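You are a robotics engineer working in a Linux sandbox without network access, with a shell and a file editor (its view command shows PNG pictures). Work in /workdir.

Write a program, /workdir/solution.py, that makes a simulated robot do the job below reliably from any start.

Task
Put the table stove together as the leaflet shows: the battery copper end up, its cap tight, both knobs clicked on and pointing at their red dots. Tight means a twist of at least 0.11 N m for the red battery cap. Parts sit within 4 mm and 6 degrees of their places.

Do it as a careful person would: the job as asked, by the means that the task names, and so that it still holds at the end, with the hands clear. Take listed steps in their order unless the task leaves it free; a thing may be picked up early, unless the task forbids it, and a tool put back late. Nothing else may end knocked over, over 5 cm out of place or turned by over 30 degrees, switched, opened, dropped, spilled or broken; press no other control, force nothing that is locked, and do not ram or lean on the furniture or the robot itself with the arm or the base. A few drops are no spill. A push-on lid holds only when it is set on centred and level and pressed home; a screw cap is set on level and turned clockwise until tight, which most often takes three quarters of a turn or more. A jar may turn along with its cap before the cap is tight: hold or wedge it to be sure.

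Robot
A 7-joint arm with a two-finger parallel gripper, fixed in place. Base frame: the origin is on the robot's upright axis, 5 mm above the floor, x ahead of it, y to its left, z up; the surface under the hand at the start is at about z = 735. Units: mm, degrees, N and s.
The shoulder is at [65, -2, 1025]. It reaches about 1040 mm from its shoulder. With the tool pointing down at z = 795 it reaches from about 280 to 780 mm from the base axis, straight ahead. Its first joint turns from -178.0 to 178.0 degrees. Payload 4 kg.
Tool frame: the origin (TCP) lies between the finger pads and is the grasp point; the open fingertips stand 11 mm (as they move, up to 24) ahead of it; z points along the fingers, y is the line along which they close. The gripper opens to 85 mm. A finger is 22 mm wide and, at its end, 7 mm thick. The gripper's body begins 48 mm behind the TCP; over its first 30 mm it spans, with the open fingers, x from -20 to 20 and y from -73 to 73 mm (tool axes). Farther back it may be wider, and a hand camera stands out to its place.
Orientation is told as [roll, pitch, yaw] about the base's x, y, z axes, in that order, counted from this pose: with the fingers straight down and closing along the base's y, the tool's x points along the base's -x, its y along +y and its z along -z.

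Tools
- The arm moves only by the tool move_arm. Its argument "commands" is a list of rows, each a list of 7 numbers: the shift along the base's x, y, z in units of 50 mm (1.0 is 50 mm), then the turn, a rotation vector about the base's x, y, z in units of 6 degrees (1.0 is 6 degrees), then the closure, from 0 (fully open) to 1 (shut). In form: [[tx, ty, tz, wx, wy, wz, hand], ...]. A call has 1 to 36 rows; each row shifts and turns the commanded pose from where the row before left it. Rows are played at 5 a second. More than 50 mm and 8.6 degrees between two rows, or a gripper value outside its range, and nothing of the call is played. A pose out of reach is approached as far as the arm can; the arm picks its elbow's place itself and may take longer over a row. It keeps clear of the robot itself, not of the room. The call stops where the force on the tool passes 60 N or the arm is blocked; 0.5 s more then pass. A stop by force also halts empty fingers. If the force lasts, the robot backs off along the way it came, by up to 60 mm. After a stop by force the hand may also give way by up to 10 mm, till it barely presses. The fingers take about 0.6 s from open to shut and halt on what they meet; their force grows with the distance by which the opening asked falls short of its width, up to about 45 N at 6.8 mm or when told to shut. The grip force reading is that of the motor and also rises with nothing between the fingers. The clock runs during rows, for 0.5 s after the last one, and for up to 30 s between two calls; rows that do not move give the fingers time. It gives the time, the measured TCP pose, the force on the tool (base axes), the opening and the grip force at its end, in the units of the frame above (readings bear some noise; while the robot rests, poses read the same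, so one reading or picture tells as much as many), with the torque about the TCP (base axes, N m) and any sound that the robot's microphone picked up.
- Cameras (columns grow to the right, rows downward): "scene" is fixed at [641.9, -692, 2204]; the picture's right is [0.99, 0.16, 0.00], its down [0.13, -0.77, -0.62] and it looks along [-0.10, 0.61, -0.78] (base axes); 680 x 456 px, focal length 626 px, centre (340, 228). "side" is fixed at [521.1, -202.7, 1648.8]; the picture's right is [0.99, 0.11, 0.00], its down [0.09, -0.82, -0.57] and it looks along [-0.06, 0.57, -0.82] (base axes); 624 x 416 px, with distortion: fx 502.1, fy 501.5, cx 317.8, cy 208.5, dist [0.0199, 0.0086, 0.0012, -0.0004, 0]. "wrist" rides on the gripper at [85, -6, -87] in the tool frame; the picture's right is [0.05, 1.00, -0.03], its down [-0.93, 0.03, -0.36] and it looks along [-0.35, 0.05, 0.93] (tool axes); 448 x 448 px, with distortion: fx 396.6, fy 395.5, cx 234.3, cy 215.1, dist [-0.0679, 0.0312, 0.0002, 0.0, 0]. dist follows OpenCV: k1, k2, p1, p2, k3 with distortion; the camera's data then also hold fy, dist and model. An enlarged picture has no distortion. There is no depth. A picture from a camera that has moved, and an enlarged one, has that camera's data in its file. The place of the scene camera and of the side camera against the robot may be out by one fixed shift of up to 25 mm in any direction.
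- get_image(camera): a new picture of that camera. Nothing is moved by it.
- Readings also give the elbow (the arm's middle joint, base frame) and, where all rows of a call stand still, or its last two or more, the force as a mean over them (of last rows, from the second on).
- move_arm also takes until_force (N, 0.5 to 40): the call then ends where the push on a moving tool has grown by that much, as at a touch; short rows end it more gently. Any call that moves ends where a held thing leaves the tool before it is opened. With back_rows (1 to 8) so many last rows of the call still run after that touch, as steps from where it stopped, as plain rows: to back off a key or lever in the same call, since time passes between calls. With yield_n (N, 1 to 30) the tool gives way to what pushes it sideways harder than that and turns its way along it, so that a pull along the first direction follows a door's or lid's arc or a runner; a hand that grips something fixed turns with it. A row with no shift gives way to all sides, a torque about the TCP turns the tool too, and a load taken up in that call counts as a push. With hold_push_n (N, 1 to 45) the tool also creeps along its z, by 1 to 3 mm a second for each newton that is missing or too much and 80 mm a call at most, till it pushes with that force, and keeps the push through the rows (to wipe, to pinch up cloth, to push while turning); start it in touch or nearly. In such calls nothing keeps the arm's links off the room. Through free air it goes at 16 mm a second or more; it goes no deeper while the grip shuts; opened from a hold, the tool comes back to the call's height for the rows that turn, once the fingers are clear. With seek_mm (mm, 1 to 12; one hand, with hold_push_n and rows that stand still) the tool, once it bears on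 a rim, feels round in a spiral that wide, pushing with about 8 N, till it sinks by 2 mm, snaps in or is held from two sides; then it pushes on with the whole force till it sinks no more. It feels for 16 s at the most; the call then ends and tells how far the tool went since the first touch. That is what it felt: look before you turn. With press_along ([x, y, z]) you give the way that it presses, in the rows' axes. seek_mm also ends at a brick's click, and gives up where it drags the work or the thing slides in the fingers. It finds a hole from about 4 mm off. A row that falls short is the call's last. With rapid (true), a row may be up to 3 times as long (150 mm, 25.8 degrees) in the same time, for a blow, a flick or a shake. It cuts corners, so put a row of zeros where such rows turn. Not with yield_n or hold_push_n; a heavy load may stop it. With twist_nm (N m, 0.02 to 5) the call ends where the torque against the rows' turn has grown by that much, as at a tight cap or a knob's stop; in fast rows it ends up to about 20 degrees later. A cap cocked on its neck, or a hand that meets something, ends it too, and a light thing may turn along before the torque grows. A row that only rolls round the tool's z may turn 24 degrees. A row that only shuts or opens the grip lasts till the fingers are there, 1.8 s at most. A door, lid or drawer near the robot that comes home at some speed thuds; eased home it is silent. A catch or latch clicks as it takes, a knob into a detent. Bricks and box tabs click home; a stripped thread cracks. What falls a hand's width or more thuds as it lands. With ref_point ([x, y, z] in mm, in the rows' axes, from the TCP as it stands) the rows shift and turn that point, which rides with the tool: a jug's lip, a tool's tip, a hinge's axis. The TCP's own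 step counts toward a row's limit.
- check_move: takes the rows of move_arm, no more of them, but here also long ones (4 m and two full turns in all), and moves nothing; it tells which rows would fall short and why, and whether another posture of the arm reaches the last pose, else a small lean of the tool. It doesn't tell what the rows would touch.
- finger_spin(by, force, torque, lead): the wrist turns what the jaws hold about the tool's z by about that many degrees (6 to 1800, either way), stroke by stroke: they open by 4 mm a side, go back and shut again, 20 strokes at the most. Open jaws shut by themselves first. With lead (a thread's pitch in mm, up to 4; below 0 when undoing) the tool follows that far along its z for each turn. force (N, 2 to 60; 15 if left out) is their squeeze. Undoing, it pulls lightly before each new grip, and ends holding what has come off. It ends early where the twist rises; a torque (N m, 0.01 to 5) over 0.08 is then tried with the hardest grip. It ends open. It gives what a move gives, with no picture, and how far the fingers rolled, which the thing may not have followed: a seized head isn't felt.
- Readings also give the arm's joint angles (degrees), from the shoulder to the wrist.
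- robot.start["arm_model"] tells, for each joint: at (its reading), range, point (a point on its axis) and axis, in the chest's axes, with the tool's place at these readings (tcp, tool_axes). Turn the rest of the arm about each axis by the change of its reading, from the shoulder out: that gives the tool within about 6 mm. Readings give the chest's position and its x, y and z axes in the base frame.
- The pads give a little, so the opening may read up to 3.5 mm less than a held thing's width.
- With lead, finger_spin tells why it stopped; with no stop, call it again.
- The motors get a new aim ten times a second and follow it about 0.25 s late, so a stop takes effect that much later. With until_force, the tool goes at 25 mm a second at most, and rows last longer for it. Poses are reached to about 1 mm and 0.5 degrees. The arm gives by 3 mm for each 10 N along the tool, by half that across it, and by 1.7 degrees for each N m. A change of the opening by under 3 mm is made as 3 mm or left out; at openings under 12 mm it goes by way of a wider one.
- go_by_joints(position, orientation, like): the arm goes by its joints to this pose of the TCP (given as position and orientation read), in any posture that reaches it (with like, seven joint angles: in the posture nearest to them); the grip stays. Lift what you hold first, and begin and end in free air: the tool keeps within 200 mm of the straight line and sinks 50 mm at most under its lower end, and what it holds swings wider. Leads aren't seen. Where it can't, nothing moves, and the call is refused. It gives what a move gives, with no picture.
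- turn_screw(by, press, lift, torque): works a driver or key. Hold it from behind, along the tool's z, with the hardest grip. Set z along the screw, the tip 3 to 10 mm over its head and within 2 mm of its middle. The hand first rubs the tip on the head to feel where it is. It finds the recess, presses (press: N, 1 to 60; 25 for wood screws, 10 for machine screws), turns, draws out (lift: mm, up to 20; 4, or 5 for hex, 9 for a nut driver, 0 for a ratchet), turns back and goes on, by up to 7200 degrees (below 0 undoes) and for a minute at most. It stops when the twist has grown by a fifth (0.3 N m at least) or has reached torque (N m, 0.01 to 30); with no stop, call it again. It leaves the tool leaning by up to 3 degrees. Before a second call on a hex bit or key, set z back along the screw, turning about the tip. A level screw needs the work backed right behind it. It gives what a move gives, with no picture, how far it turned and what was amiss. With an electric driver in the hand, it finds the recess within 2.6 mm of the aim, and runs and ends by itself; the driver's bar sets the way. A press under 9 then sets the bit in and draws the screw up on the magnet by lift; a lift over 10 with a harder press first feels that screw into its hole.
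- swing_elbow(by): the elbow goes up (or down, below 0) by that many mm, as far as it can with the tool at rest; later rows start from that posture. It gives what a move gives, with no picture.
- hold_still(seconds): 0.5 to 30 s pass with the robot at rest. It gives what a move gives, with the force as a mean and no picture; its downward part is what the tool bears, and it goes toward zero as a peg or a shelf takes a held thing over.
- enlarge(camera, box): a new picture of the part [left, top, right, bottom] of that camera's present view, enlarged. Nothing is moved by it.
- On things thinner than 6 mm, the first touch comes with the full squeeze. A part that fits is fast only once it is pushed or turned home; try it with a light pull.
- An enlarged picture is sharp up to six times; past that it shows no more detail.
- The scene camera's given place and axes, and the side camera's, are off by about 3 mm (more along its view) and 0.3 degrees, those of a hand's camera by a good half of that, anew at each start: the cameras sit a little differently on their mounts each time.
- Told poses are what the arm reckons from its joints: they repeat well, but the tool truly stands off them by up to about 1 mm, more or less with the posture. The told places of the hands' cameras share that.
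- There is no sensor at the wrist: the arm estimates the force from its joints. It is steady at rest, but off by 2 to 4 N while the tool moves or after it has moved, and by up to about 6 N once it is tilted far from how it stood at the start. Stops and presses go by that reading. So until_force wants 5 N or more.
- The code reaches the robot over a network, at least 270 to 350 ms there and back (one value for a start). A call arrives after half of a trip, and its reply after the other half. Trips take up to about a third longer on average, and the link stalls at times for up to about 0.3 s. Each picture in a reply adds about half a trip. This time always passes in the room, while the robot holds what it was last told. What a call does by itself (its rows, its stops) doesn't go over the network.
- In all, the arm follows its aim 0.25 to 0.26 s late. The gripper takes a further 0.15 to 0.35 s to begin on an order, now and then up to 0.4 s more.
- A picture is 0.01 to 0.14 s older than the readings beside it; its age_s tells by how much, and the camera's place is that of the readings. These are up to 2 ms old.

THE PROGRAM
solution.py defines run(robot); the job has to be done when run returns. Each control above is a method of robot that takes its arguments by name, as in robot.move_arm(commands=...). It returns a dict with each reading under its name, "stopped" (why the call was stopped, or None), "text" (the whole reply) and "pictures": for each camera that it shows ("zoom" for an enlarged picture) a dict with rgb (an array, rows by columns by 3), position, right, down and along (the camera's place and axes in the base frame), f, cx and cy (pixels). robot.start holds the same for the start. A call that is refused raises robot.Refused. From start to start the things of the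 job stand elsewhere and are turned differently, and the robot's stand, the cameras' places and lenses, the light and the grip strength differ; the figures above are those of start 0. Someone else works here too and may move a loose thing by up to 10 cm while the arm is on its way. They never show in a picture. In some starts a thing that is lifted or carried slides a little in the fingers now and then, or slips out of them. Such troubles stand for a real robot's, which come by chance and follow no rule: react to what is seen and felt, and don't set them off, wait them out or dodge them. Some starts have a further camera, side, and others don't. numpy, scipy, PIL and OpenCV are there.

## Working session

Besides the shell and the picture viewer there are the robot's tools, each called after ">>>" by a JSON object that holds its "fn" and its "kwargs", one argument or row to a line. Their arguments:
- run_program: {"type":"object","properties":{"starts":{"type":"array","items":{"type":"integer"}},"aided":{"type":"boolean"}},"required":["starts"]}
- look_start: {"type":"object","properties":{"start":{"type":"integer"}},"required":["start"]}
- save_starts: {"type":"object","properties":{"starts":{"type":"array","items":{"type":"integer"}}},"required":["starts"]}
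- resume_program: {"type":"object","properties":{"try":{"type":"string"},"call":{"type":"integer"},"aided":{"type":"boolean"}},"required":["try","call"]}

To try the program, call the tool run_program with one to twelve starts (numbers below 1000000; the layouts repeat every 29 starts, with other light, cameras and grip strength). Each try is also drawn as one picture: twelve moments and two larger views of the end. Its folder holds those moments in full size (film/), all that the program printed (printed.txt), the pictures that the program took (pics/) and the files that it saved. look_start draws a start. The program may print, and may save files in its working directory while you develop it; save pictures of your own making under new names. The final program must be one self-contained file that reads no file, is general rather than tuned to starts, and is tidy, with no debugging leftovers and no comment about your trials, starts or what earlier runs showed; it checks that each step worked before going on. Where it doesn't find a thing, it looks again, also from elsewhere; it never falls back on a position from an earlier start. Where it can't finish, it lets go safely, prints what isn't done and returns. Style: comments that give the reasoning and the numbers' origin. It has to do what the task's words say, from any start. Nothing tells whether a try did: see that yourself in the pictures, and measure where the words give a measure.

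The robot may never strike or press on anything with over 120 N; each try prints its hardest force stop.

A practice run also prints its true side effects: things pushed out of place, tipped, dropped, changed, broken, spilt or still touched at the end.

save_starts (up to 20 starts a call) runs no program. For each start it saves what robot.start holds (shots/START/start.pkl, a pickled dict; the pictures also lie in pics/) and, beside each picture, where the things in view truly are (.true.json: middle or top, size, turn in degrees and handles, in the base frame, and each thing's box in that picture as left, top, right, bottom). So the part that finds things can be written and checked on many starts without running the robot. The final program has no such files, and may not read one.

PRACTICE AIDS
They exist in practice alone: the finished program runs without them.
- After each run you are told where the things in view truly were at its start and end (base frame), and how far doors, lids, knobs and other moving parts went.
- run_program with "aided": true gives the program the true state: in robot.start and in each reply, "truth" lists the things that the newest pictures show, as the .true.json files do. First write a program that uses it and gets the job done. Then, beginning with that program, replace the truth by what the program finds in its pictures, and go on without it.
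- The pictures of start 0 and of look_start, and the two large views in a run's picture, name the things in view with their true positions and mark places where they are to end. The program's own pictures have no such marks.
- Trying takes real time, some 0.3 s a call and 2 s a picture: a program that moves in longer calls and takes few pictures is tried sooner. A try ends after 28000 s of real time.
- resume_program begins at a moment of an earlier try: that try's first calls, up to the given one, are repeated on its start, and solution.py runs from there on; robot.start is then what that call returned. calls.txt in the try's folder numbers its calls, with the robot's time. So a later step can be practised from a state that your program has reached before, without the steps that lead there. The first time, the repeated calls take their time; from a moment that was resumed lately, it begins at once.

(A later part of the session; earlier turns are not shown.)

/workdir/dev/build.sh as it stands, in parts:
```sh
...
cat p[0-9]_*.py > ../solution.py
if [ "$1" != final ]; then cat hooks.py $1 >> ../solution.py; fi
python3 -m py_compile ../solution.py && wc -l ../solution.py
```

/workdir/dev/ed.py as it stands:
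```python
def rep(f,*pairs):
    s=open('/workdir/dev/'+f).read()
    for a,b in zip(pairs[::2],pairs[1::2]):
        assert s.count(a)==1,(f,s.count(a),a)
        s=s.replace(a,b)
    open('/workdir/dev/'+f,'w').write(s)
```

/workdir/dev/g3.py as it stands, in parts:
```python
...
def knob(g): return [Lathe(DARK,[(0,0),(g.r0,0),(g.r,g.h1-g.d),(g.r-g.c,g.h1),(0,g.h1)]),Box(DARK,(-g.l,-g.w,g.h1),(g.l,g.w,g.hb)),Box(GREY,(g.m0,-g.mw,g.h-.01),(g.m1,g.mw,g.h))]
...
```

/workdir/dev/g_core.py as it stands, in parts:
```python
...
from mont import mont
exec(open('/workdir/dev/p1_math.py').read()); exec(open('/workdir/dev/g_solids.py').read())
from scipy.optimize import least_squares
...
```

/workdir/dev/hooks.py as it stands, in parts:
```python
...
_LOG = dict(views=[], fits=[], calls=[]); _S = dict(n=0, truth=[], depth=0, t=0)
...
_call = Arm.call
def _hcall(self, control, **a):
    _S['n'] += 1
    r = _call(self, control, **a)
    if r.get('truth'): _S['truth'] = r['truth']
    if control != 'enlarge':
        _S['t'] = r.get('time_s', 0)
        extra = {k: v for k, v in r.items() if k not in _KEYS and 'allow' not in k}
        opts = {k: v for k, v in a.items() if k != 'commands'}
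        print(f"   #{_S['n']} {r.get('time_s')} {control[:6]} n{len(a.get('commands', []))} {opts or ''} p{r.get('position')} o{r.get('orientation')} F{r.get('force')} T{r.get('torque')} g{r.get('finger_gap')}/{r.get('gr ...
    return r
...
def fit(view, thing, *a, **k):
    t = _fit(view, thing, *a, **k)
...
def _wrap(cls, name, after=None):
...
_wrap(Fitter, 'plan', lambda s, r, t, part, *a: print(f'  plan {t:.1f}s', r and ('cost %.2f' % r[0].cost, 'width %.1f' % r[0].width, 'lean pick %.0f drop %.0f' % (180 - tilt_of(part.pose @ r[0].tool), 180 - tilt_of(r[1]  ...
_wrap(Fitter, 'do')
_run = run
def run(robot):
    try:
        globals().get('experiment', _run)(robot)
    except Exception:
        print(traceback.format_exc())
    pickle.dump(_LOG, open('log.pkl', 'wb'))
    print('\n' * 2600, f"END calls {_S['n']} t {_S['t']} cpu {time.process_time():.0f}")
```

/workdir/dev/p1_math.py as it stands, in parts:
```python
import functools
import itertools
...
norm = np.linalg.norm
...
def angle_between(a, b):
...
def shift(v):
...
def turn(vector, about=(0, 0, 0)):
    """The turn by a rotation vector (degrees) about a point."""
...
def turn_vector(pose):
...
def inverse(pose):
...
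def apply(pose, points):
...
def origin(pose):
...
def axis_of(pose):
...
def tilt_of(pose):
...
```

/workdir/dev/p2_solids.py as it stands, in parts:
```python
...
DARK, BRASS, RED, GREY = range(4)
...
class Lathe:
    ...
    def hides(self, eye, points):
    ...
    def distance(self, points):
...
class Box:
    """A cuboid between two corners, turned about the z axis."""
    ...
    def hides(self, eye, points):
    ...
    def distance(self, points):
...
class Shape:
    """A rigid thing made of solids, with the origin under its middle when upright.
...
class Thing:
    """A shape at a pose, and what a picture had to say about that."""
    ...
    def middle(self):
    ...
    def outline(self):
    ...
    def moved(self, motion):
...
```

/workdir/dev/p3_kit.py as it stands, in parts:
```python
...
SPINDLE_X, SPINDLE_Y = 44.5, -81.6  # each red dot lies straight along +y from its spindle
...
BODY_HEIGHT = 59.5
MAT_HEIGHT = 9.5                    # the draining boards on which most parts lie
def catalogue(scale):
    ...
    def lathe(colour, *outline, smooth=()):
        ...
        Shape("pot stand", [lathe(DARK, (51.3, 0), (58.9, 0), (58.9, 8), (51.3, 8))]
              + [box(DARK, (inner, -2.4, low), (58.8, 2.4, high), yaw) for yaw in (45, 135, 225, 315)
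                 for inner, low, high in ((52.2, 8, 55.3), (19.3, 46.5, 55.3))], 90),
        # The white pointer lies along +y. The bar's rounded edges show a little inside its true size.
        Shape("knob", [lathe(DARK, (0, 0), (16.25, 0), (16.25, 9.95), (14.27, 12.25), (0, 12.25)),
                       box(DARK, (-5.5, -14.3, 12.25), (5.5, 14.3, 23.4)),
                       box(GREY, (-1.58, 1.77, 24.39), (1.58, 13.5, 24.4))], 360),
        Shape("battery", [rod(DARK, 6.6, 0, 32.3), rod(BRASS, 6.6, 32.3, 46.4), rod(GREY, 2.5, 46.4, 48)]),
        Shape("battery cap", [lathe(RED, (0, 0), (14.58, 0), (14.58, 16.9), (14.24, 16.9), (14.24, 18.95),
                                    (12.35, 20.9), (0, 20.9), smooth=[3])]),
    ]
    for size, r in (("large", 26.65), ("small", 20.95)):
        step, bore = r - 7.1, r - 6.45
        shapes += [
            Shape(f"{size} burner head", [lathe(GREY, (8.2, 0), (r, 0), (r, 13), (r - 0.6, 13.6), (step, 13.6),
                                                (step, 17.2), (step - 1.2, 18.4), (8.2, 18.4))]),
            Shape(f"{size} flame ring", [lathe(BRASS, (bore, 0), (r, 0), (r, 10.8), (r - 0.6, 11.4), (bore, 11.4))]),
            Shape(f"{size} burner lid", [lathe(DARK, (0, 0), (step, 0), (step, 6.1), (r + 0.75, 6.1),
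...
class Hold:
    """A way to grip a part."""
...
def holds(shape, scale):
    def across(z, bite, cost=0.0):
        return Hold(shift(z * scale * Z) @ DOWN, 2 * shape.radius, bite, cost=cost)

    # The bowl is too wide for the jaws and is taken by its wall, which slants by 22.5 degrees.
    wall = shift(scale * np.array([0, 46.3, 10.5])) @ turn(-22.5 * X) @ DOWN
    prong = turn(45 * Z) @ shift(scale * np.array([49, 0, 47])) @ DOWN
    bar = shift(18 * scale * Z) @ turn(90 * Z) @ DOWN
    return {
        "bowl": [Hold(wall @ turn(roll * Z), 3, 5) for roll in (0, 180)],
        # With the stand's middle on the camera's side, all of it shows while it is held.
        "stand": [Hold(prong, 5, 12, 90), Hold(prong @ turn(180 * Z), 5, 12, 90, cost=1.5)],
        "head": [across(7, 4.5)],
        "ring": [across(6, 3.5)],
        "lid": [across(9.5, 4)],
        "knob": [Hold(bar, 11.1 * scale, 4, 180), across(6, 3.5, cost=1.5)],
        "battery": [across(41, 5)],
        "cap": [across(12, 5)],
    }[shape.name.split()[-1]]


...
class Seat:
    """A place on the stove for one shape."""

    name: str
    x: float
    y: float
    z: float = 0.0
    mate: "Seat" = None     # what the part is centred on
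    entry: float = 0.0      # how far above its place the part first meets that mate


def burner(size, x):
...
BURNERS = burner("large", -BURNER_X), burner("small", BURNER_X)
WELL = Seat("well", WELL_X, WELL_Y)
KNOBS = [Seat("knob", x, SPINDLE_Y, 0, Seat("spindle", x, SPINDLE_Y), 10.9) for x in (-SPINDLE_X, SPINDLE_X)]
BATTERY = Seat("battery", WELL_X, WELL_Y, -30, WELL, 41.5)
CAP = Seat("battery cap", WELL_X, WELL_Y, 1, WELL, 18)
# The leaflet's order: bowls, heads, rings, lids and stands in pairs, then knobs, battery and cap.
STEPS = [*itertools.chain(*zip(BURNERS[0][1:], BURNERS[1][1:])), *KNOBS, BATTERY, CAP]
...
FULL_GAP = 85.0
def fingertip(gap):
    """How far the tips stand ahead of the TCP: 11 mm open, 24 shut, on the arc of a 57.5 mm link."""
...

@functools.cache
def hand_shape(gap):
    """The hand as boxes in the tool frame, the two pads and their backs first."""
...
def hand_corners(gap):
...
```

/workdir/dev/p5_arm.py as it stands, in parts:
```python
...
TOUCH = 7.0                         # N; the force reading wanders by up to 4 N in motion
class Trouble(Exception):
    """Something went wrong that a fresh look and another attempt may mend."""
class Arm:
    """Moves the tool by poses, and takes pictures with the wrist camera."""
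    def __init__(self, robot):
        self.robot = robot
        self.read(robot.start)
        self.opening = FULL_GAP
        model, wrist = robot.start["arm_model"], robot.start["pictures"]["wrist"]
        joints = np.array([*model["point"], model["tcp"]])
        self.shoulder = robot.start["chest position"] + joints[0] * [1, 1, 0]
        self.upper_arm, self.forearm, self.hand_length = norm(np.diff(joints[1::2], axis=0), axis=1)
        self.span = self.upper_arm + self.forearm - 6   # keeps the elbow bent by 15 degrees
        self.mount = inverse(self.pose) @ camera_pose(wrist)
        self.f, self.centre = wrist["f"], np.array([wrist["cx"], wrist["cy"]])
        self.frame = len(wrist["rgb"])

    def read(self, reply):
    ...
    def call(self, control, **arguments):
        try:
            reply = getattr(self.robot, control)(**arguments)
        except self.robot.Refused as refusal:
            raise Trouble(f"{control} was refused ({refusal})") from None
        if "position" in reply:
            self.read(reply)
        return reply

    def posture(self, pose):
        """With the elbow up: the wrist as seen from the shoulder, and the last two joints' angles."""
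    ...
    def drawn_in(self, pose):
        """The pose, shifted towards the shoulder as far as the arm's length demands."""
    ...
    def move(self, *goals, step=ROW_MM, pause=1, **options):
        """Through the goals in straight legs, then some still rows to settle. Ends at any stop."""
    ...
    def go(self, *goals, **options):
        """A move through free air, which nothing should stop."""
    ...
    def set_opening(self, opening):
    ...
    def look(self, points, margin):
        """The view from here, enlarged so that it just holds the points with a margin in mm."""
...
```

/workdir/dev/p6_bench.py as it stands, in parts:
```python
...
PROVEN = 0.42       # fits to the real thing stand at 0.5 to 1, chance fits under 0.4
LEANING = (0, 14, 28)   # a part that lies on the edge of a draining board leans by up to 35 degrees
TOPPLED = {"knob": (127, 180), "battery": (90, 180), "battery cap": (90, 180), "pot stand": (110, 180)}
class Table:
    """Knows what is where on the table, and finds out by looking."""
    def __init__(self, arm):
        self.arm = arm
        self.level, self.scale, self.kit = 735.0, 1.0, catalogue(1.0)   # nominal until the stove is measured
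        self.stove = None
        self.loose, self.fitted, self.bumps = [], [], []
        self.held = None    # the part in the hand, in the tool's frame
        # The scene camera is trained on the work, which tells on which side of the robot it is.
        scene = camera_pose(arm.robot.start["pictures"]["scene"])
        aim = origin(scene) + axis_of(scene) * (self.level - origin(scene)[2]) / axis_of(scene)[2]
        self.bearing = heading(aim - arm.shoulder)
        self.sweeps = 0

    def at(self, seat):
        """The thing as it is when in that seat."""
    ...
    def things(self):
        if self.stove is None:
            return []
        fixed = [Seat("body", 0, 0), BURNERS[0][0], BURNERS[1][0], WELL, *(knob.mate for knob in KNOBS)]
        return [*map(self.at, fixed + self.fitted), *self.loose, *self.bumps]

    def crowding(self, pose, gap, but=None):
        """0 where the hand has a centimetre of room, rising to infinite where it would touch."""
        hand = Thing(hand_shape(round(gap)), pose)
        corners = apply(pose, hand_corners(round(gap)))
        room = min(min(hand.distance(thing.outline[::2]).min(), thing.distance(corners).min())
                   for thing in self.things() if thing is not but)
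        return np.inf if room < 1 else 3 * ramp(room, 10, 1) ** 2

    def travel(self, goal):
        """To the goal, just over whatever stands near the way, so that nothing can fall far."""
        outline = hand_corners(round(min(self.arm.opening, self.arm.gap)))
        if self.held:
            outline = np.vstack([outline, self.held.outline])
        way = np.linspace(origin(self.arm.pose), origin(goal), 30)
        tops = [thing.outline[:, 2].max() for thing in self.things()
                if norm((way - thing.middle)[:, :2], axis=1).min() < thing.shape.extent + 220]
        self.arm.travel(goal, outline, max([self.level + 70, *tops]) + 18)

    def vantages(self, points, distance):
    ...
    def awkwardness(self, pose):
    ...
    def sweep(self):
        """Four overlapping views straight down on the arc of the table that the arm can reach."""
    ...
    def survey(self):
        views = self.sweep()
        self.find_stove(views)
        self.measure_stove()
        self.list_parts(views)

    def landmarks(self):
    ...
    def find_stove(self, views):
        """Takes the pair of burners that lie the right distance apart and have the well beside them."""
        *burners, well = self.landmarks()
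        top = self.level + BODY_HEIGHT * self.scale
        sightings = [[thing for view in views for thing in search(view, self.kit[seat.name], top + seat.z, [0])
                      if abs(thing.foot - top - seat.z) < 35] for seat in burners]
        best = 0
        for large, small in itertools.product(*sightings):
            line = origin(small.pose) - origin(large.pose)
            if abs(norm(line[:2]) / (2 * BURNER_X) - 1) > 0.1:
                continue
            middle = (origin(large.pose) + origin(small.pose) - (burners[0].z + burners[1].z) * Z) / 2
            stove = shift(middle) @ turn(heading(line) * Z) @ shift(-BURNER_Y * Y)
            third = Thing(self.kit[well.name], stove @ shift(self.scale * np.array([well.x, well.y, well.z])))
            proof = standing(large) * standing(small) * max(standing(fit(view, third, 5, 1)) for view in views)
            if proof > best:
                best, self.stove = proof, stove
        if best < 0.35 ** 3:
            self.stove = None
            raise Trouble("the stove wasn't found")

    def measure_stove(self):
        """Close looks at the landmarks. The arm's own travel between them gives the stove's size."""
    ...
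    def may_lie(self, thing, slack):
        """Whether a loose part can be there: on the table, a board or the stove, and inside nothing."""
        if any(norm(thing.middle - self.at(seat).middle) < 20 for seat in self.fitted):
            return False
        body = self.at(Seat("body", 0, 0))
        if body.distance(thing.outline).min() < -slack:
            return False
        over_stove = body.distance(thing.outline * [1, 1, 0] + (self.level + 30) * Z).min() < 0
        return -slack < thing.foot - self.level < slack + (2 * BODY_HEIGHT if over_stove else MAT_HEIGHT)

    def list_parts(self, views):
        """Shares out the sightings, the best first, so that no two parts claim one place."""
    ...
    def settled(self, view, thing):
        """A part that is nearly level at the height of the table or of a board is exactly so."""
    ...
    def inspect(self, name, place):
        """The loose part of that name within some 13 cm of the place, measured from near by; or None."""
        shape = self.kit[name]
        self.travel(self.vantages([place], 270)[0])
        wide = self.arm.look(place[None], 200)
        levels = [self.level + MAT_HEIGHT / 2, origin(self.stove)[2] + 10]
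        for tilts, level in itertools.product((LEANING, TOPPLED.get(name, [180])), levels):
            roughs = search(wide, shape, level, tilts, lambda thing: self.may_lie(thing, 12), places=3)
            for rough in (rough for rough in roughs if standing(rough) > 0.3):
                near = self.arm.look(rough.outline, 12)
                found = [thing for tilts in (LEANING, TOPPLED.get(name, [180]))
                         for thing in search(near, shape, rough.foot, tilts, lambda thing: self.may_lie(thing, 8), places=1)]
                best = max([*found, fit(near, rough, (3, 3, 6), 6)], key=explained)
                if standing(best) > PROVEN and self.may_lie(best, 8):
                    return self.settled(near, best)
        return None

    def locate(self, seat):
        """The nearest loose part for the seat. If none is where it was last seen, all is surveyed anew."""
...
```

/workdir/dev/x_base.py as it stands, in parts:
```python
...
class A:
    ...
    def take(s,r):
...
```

```bash
cd /workdir/dev && python3 - <<'E'
from ed import rep
rep('hooks.py',"'\\n' * 2600, ","' ' * 1500 + '\\n', ",
"    r = _call(self, control, **a)\n","    p0 = self.pose\n    r = _call(self, control, **a)\n    _LOG['calls'].append((_S['n'], control, a, p0, self.pose, self.gap))\n",
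"_wrap(Fitter, 'do')","for _n in ('do', 'recover', 'set_aside', 'screw_tight'): _wrap(Fitter, _n)",
"    pickle.dump(","    _LOG['truth'] = _S['truth']; _LOG['truth0'] = robot.start.get('truth')\n    pickle.dump(",
" and 'allow' not in k}"," and 'allow' not in k and 'stopped' not in k and k != 'mean force'}")
rep('p3_kit.py','''lathe(RED, (0, 0), (14.58, 0), (14.58, 16.9), (14.24, 16.9), (14.24, 18.95),
                                    (12.35, 20.9), (0, 20.9), smooth=[3])''','''lathe(RED, (11, 0), (14.58, 0), (14.58, 16.9), (14.24, 16.9), (14.24, 18.95),
                                    (12.35, 20.9), (0, 20.9), (0, 17.5), (11, 17.5), smooth=[3, 8])''',
'''    entry: float = 0.0      # how far above its place the part first meets that mate
''','''    entry: float = 0.0      # how far above its place the part first meets that mate
    proud: float = 0.0      # how far above its place the hand can set it down without force
''',
'Seat("spindle", x, SPINDLE_Y), 10.9)','Seat("spindle", x, SPINDLE_Y), 11, 2)',
'-30, WELL, 41.5)','-30, WELL, 41.5, 8)      # the fingers end at the rim; it slides home by itself',
'1, WELL, 18)','1.3, WELL, 17, 5.7)     # the thread draws it home')
rep('p5_arm.py','''        self.opening = FULL_GAP
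''','''        self.opening = FULL_GAP
        self.heard = ""
''','''            self.read(reply)
        return reply''','''            self.read(reply)
        self.heard += f" {reply.get('heard', '')}"
        return reply''')
rep('p6_bench.py','''        if self.stove is None:
            return []
        fixed = [Seat("body", 0, 0), BURNERS[0][0], BURNERS[1][0], WELL, *(knob.mate for knob in KNOBS)]
        return [*map(self.at, fixed + self.fitted), *self.loose, *self.bumps]
''','''        return [*map(self.at, BARE_STOVE + self.fitted), *self.loose, *self.bumps]
''',
'''        tops = [thing.outline[:, 2].max() for thing in self.things()
                if norm((way - thing.middle)[:, :2], axis=1).min() < thing.shape.extent + 220]
        self.arm.travel(goal, outline, max([self.level + 70, *tops]) + 18)
''','''        # A pot stand, the tallest part, reaches 70 mm over the table on a board and 120 on the stove.
        tops = [self.level + 120] if self.stove is None else [self.level + 70] + [
            thing.outline[:, 2].max() for thing in self.things()
            if norm((way - thing.middle)[:, :2], axis=1).min() < thing.shape.extent + 220]
        self.arm.travel(goal, outline, max(tops) + 15)
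''',
'''        if any(norm(thing.middle - self.at(seat).middle) < 20 for seat in self.fitted):
            return False
        body = self.at(Seat("body", 0, 0))
        if body.distance(thing.outline).min() < -slack:
            return False
        over_stove = body.distance(thing.outline * [1, 1, 0] + (self.level + 30) * Z).min() < 0
        return -slack < thing.foot - self.level < slack + (2 * BODY_HEIGHT if over_stove else MAT_HEIGHT)
''','''        stove = [self.at(seat) for seat in BARE_STOVE + self.fitted]
        if any(other.shape is thing.shape and norm(thing.middle - other.middle) < 20 for other in stove):
            return False
        apart = min(other.distance(thing.outline[::3]).min() for other in stove)
        height = thing.foot - self.level
        return min(apart, height) > -slack and min(apart, height - 2 * MAT_HEIGHT) < slack
''',
'''        levels = [self.level + MAT_HEIGHT / 2, origin(self.stove)[2] + 10]
        for tilts, level in itertools.product((LEANING, TOPPLED.get(name, [180])), levels):
''','''        levels = [self.level + MAT_HEIGHT / 2, origin(self.stove)[2] + 5, origin(self.stove)[2] + 30]
        for level, tilts in itertools.product(levels, (LEANING, TOPPLED.get(name, [180]))):
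''')
rep('p3_kit.py','''# The leaflet's order:''','''BARE_STOVE = [Seat("body", 0, 0), WELL, *(stack[0] for stack in BURNERS), *(knob.mate for knob in KNOBS)]
# The leaflet's order:''')
E
cat > p7_grip.py <<'E'
# ---------------------------------------------------------------- choosing a grip

SIDE_ROOM = 6.0     # between each pad and the part on the way in: twice the error of a close look
TIP_ROOM = 2.2      # under the fingertips


@dataclass(eq=False)
class Grip:
    tool: np.ndarray    # in the part's frame
    width: float
    cost: float = 0.0

    @property
    def opening(self):
        return min(self.width + 2 * SIDE_ROOM, FULL_GAP)

    def too_low(self, pose, floor):
        """By how much the hand lacks room over the floor when the part has that pose."""
        # Shutting brings the fingertips forward, and the pads give by up to 3 mm.
        corners = np.vstack([hand_corners(round(gap)) for gap in (self.width - 3, self.opening)])
        room = np.where(corners[:, 2] > -45, TIP_ROOM, MAT_HEIGHT + 6)
        return (floor + room - apply(pose @ self.tool, corners)[:, 2]).max()


def grips(table, part):
    """Every way in which the arm can take the part as it lies. The hand may lean in the plane of its pads."""
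    for hold in holds(part.shape, table.scale):
        for yaw, lean in itertools.product(range(0, 360, hold.period), range(-180, 180, 6)):
            tool = turn(yaw * Z) @ hold.tool @ turn(lean * Y)
            up = (part.pose @ tool)[2, :3]
            if up[2] > -0.45:
                continue
            # A leaning pad takes the part nearer to its lower corner.
            grip = Grip(tool @ shift([np.clip(14 * up[0], -5, 5), 0, hold.bite - fingertip(hold.width - 3)]), hold.width)
            back = max(0, grip.too_low(part.pose, part.foot) / -up[2])
            if tool[2, 2] < -0.7:   # nor may the tips pass the part's underside, where its seat will be
                back = max(back, grip.too_low(np.eye(4), 0) / -tool[2, 2])
            grip.tool = grip.tool @ shift(-back * Z)
            grip.cost = hold.cost + table.awkwardness(part.pose @ grip.tool) / 2 + abs(lean) / 60 + back / 5
            if back < hold.bite + 1 and grip.cost < np.inf:
                yield grip


def best_transfer(table, part, goals):
    """The grip and goal of least cost that leave the hand room at both ends; or None.

    goals(grip) yields the poses in which the part may end, each with a cost."""
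    arm, options = table.arm, []
    for grip in grips(table, part):
        roll = arm.posture(part.pose @ grip.tool)[2]
        for goal, cost in goals(grip):
            rolling = abs(roll - arm.joints[6]) + abs(arm.posture(goal @ grip.tool)[2] - roll)
            options.append((grip.cost + cost + table.awkwardness(goal @ grip.tool) + rolling / 600, grip, goal))
    at_start = functools.cache(lambda grip: table.crowding(part.pose @ grip.tool, grip.opening, part))
    best, least = None, np.inf
    for cost, grip, goal in sorted(options, key=lambda option: option[0]):
        if cost >= least:
            break
        if cost + at_start(grip) < least:
            # Raised, so that the seat right under the fingertips doesn't count as crowding.
            cost += at_start(grip) + table.crowding(shift(8 * Z) @ goal @ grip.tool, grip.opening, part)
            if cost < least:
                best, least = (grip, goal), cost
    return best


E
rm p7_job.py; cat > p8_job.py <<'E'
# ---------------------------------------------------------------- the job

STANDOFF = 45.0     # a last look is taken from here, with the fingers still above every low part
ATTEMPTS = 8        # for one step; turning a part over takes up to two of them
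STROKE = 90         # degrees; longer strokes would force the cap sideways by the camera's error
TWIST = 0.4         # N m: the 0.11 asked for, and 0.26 by which the reading can swing with no load


class Fitter:
    """Carries out the leaflet's steps."""

    def __init__(self, robot):
        self.arm = Arm(robot)
        self.table = Table(self.arm)
        self.grip = None
        self.vacated = []   # parts as they lay before they were taken: places known to bear a part

    def in_seat(self, seat, grip):
        """The poses that fill the seat, if this grip comes at it steeply enough."""
        place = self.table.at(seat)
        if angle_between(axis_of(grip.tool), -Z) < 43:
            for yaw in range(0, 360, place.shape.period or 30):
                yield place.pose @ turn(yaw * Z), 0

    def set_down(self, shape, spot, grip):
        """Poses on the spot, as upright as the hand can manage: from there a part tips onto its base."""
        closing = grip.tool[:3, 1]
        for tilt in (0, -20, 20, -40, 40, -60, 60, -75, 75, -90, 90):
            pose = turn(tilt * closing) @ shift(-shape.middle)
            pose = shift(-Thing(shape, pose).foot * Z) @ pose
            if (pose @ grip.tool)[2, 2] < -0.3 and grip.too_low(pose, 0) < 1:
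                for yaw in range(0, 360, 30):
                    yield shift(spot) @ turn(yaw * Z) @ pose, abs(tilt) / 6

    def free_spot(self, part):
        """The roomiest of the level places where a part has lain."""
        def merit(former):
            room = min(thing.distance(former.middle[None], 150)[0] for thing in self.table.things() if thing is not part)
            return min(room - part.shape.radius, 40) + former.shape.radius - 5 * tilt_of(former.pose)

        former = max([*self.vacated, part] if part.foot < self.table.level + 25 else self.vacated, key=merit)
        return np.array([*former.middle[:2], former.foot])

    def plan(self, part, seat):
        """A grip, a goal, and whether that is the seat. A toppled part is first stood up elsewhere."""
        if transfer := best_transfer(self.table, part, functools.partial(self.in_seat, seat)):
            return *transfer, True
        if transfer := best_transfer(self.table, part, functools.partial(self.set_down, part.shape, self.free_spot(part))):
            return *transfer, False
        self.table.bumps.clear()
        raise Trouble(f"the hand can't get at the {seat.name}")

    def pick(self, part, grip):
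        arm, table, name = self.arm, self.table, part.shape.name
        self.grip, arm.opening = grip, grip.opening
        table.travel(part.pose @ grip.tool @ shift(-STANDOFF * Z))
        view = arm.look(part.outline, 8)
        seen = table.settled(view, fit(view, part, 3, 4, table.in_front(view, part)))
        if seen.seen < 0.25:
            seen = part
        elif seen.quality < 0.6 * part.quality:
            raise Trouble(f"the {name} is no longer where it was")
        pose = seen.pose @ grip.tool
        if arm.move(pose @ shift((10 - STANDOFF) * Z), pose, until_force=TOUCH)["stopped"]:
            if norm(origin(arm.pose) - origin(pose)) > 2:
                table.bumps.append(Thing(footprint_shape(round(arm.gap)), arm.pose))
                raise Trouble(f"the fingers met something beside the {name}")
        arm.set_opening(0)
        if not max(grip.width - 4, 1.5) < arm.gap < grip.width + 3:
            raise Trouble(f"the fingers missed the {name}")
        if arm.move(arm.drawn_in(shift(20 * Z) @ arm.pose), pause=0, until_force=2 * TOUCH)["stopped"]:
            raise Trouble(f"the {name} didn't come up")
        table.loose.remove(part)
        table.bumps.clear()
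        table.held = seen.moved(inverse(pose))
        self.vacated.append(seen)

    def see_held(self, view, doubt):
        """Measures the part in the fingers. The pads leave it free only to slide and turn in their plane."""
        tool, held = self.arm.pose, self.table.held
        tip = fingertip(self.arm.gap) * Z

        def after(slide, lean):
            start = held.moved(tool @ shift(slide) @ turn(lean * Y, tip))
            return fit(view, start, (doubt, 1.5, doubt), (0.1, 2 * doubt, 0.1), frame=tool)

        part = after((0, 0, 0), 0)
        if part.quality < 0.55:
            doubt = 3
            part = max((after((x, 0, z), lean) for x in (-6, 0, 6) for z in (0, 6) for lean in (-15, 0, 15)),
                       key=lambda thing: thing.quality)
        if part.quality < PROVEN or self.arm.gap < 1.5:
            raise Trouble(f"the {held.shape.name} has slipped in the fingers")
        self.table.held = part.moved(inverse(tool))
        return part

    def line_up(self, seat, goal):
        """Brings the held part over its seat. Seen in one picture with its mate, the camera's errors cancel."""
        arm, table = self.arm, self.table
        mate, proof = table.at(seat.mate), 0
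        table.travel(shift((seat.entry + STANDOFF) * Z) @ goal @ inverse(table.held.pose))
        for doubt, height in ((2.5, 14), (1.0, 6)):
            view = arm.look(np.vstack([table.held.moved(arm.pose).outline, mate.outline]), 8)
            part = self.see_held(view, doubt)
            seen = fit(view, mate, (doubt, doubt, 0.4), 0.1, [part, *table.in_front(view, mate)])
            if seen.quality > PROVEN and seen.seen > 0.3 * proof + 0.1:
                mate, proof = seen, seen.seen
            goal = shift((origin(mate.pose) - origin(goal)) * [1, 1, 0]) @ goal
            arm.go(shift((seat.entry + height) * Z) @ goal @ inverse(table.held.pose), until_force=2 * TOUCH)
        if not proof:
            table.doubted = True
            raise Trouble(f"the {seat.mate.name} isn't where it was")
        return goal

    def lower_in(self, seat, goal):
        """Lowers the held part until it bears. If it stops on a rim it is lined up anew, then felt in."""
        arm = self.arm
        for feel in (False, True, True):
            goal = self.line_up(seat, goal)
            pose = goal @ inverse(self.table.held.pose)
            down_to = origin(pose)[2] + seat.proud + 2.5     # half of the shallowest seat's depth
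            arm.heard = ""
            arm.move(shift((seat.entry + 3) * Z) @ pose, shift(-4 * Z) @ pose, step=2, until_force=TOUCH)
            if feel and origin(arm.pose)[2] > down_to:
                arm.move(pause=3, hold_push_n=8, seek_mm=4, press_along=[0, 0, -1])
            if origin(arm.pose)[2] < down_to:
                return goal
            arm.go(shift(STANDOFF * Z) @ arm.pose)
        raise Trouble(f"the {seat.name} doesn't go in")

    def click_on(self):
        """Presses the knob ever harder until it is heard to take."""
        for force in (20, 32, 45, 45, None):
            if "snap" in self.arm.heard or "click" in self.arm.heard:
                return
            if force:
                self.arm.move(pause=7, hold_push_n=force, press_along=[0, 0, -1])
        raise Trouble("the knob didn't click")

    def let_go(self):
        """Opens, draws back, and notes where the part was left."""
        arm, table = self.arm, self.table
        if table.held:
            table.loose.append(table.held.moved(arm.pose))
            table.held = None
        arm.set_opening(max(self.grip.opening, arm.gap + 4))
        arm.go(arm.drawn_in(arm.pose @ shift(-STANDOFF * Z)))

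    def see_seated(self, seat, goal, proud=0.0):
        """The part as seen in its seat, or None. The limits keep a millimetre and a degree inside the task's."""
        place = Thing(self.table.kit[seat.name], shift(proud / 2 * Z) @ goal)
        view = self.arm.look(place.outline, 8)
        # Of the battery only the end shows: too little to tell its lean, which the well limits anyway.
        part = fit(view, place, 3, 0.5 if seat is BATTERY else 3, self.table.in_front(view, place))
        off = part.middle - place.middle
        askew = norm(turn_vector(part.pose @ inverse(goal))) if place.shape.period else tilt_of(part.pose)
        good = part.quality > 0.5 and norm(off[:2]) < 3 and abs(off[2]) < 3 + proud / 2 and askew < 5
        return part if good else None

    def screw_tight(self, cap):
        """Turns the cap in strokes until it stops the hand, or no longer sinks, twice running."""
        arm, table, signs = self.arm, self.table, 0

        def stroke_end(grip):
            if arm.posture(cap.pose @ grip.tool)[2] > STROKE - 160:
                yield cap.pose @ turn(-STROKE * Z), 0

        cap = Thing(cap.shape, shift(origin(cap.pose)))
        self.grip, _ = best_transfer(table, cap, stroke_end) or (None, None)
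        if not self.grip:
            raise Trouble("the hand can't turn the battery cap")
        table.travel(cap.pose @ self.grip.tool @ shift(-STANDOFF * Z))
        arm.go(cap.pose @ self.grip.tool, until_force=2 * TOUCH)
        home, stopped = origin(table.at(CAP).pose)[2], None
        # The thread has just under three turns of 2 mm, so a free stroke sinks the cap by half a millimetre.
        for count in range(22):
            view = arm.look(cap.outline, 6)
            seen = fit(view, cap, 1.5, 0.1)
            if seen.quality < PROVEN:
                break
            resists = stopped or (count and cap.foot - seen.foot < 0.15)
            signs = signs + 1 if resists and seen.foot < home + CAP.proud / 2 else 0
            cap = Thing(cap.shape, shift(origin(seen.pose)))
            arc = [cap.pose @ turn(-angle * Z) @ self.grip.tool for angle in np.linspace(0, STROKE, 13)]
            arm.set_opening(0)
            if signs == 2:
                # A stop makes the hand spring back and ease the cap, so the last turn runs on till the pads slip.
                arm.move(*arc[1:4])
                self.let_go()
                return
            stopped = arm.move(*(shift(-Z) @ pose for pose in arc[1:]), pause=0, twist_nm=TWIST)["stopped"]
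            arm.set_opening(self.grip.opening)
            reached = np.argmin([norm(turn_vector(pose @ inverse(arm.pose))) for pose in arc])
            arm.go(*arc[reached::-1])
        raise Trouble("the battery cap doesn't get tight")

    def set_aside(self, goal):
        """Sets the held part down on the table or a board, whichever it meets first."""
        pose = goal @ inverse(self.table.held.pose)
        self.table.travel(self.arm.drawn_in(shift(25 * Z) @ pose))
        self.arm.move(shift(12 * Z) @ pose, shift(-(MAT_HEIGHT + 5) * Z) @ pose, step=2.5, until_force=TOUCH)
        self.let_go()

    def attempt(self, seat):
        """One go at a step. False if it only got the part ready for the next go."""
        table = self.table
        part = table.locate(seat)
        grip, goal, direct = self.plan(part, seat)
        self.pick(part, grip)
        if not direct:
            self.set_aside(goal)
            return False
        goal = self.lower_in(seat, goal)
        if seat in KNOBS:
            self.click_on()
        self.let_go()
        part = self.see_seated(seat, goal, CAP.proud if seat is CAP else 0)
        if not part:
            raise Trouble(f"the {seat.name} doesn't sit in its place")
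        left = table.loose.pop()
        if seat is CAP:
            try:
                self.screw_tight(part)
            except Trouble:
                table.loose.append(left)
                raise
        return True

    def recover(self):
        """Gets the hand empty and clear after a mishap; a part that is still held is set down."""
        arm, table = self.arm, self.table
        if table.held and arm.set_opening(0)["finger_gap"] > 1.5:
            part, grip = table.held.moved(arm.pose), Grip(inverse(table.held.pose), self.grip.width)
            arm.go(arm.drawn_in(shift(STANDOFF * Z) @ arm.pose))
            goals = [(cost + table.awkwardness(goal @ grip.tool) + table.crowding(goal @ grip.tool, grip.opening), goal)
                     for goal, cost in self.set_down(part.shape, self.free_spot(part), grip)]
            self.set_aside(min([(99, self.vacated[-1].pose), *goals], key=lambda option: option[0])[1])
        elif self.grip:
            self.let_go()

    def do(self, seat):
        for _ in range(ATTEMPTS):
            try:
                if self.table.held:
                    self.recover()
                if self.table.doubted:
                    self.table.survey()
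                if self.attempt(seat):
                    self.table.fitted.append(seat)
                    return True
            except Trouble as trouble:
                print(f"{seat.name}: {trouble}")
                with contextlib.suppress(Trouble):
                    self.recover()
        return False


def run(robot):
    fitter = Fitter(robot)
    for seat in STEPS:
        if not fitter.do(seat):
            break
    undone = [seat.name for seat in STEPS if seat not in fitter.table.fitted]
    print("Not done: " + ", ".join(undone) if undone else "The stove is put together.")
E
python3 - <<'E'
from ed import rep
rep('p1_math.py','import functools','import contextlib\nimport functools')
rep('p3_kit.py','''@functools.cache
def finger_shape''','''def footprint_shape(gap):
    """What lies right ahead of the two fingertips."""
    tip, half = fingertip(gap), gap / 2
    return Shape("footprint", [Box(DARK, (-7, side * half, tip), (7, side * (half + 7), tip + 10))
                               for side in (-1, 1)], 360)


@functools.cache
def finger_shape''','Hold(wall @ turn(roll * Z), 3, 5)','Hold(wall @ turn(roll * Z), 3.5, 5)')
rep('p6_bench.py','''        self.stove = None
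        self.loose,''','''        self.stove, self.doubted = None, True
        self.loose,''','''        views = self.sweep()
        self.find_stove(views)
        self.measure_stove()
        self.list_parts(views)
''','''        self.doubted = True
        views = self.sweep()
        self.find_stove(views)
        self.measure_stove()
        self.list_parts(views)
        self.doubted = False
''','''            self.stove = None
            raise Trouble("the stove wasn't''','''            raise Trouble("the stove wasn't''','''                self.stove = None
                raise''','''                raise''',"if self.stove is None else","if self.doubted else",
'''    def crowding(self''','''    def in_front(self, view, thing):
        """The other things that hide some of this one."""
        return [other for other in self.things()
                if not (other.shape is thing.shape and norm(other.middle - thing.middle) < thing.shape.radius + 8)
                and other not in self.bumps and other.hides(view.eye, thing.outline[::5] + 0.5 * Z).any()]

    def crowding(self''')
E
./build.sh; export OMP_NUM_THREADS=1 OPENBLAS_NUM_THREADS=1; python3 fake.py 0
```

```text
1458 ../solution.py
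0 bowl 0.8 22/22 | bowl 0.8 22/22 | head 0.6 12/12 | head 0.3 6/6 | ring 0.0 0/0 | ring 0.0 0/0 | lid 0.0 0/0 | lid 0.0 0/0 | stand 0.0 0/0 | stand 0.3 12/12 | knob 0.0 0/0 | knob 0.0 0/0 | battery 0.0 0/0 | cap 0.0 0/0 10s
```

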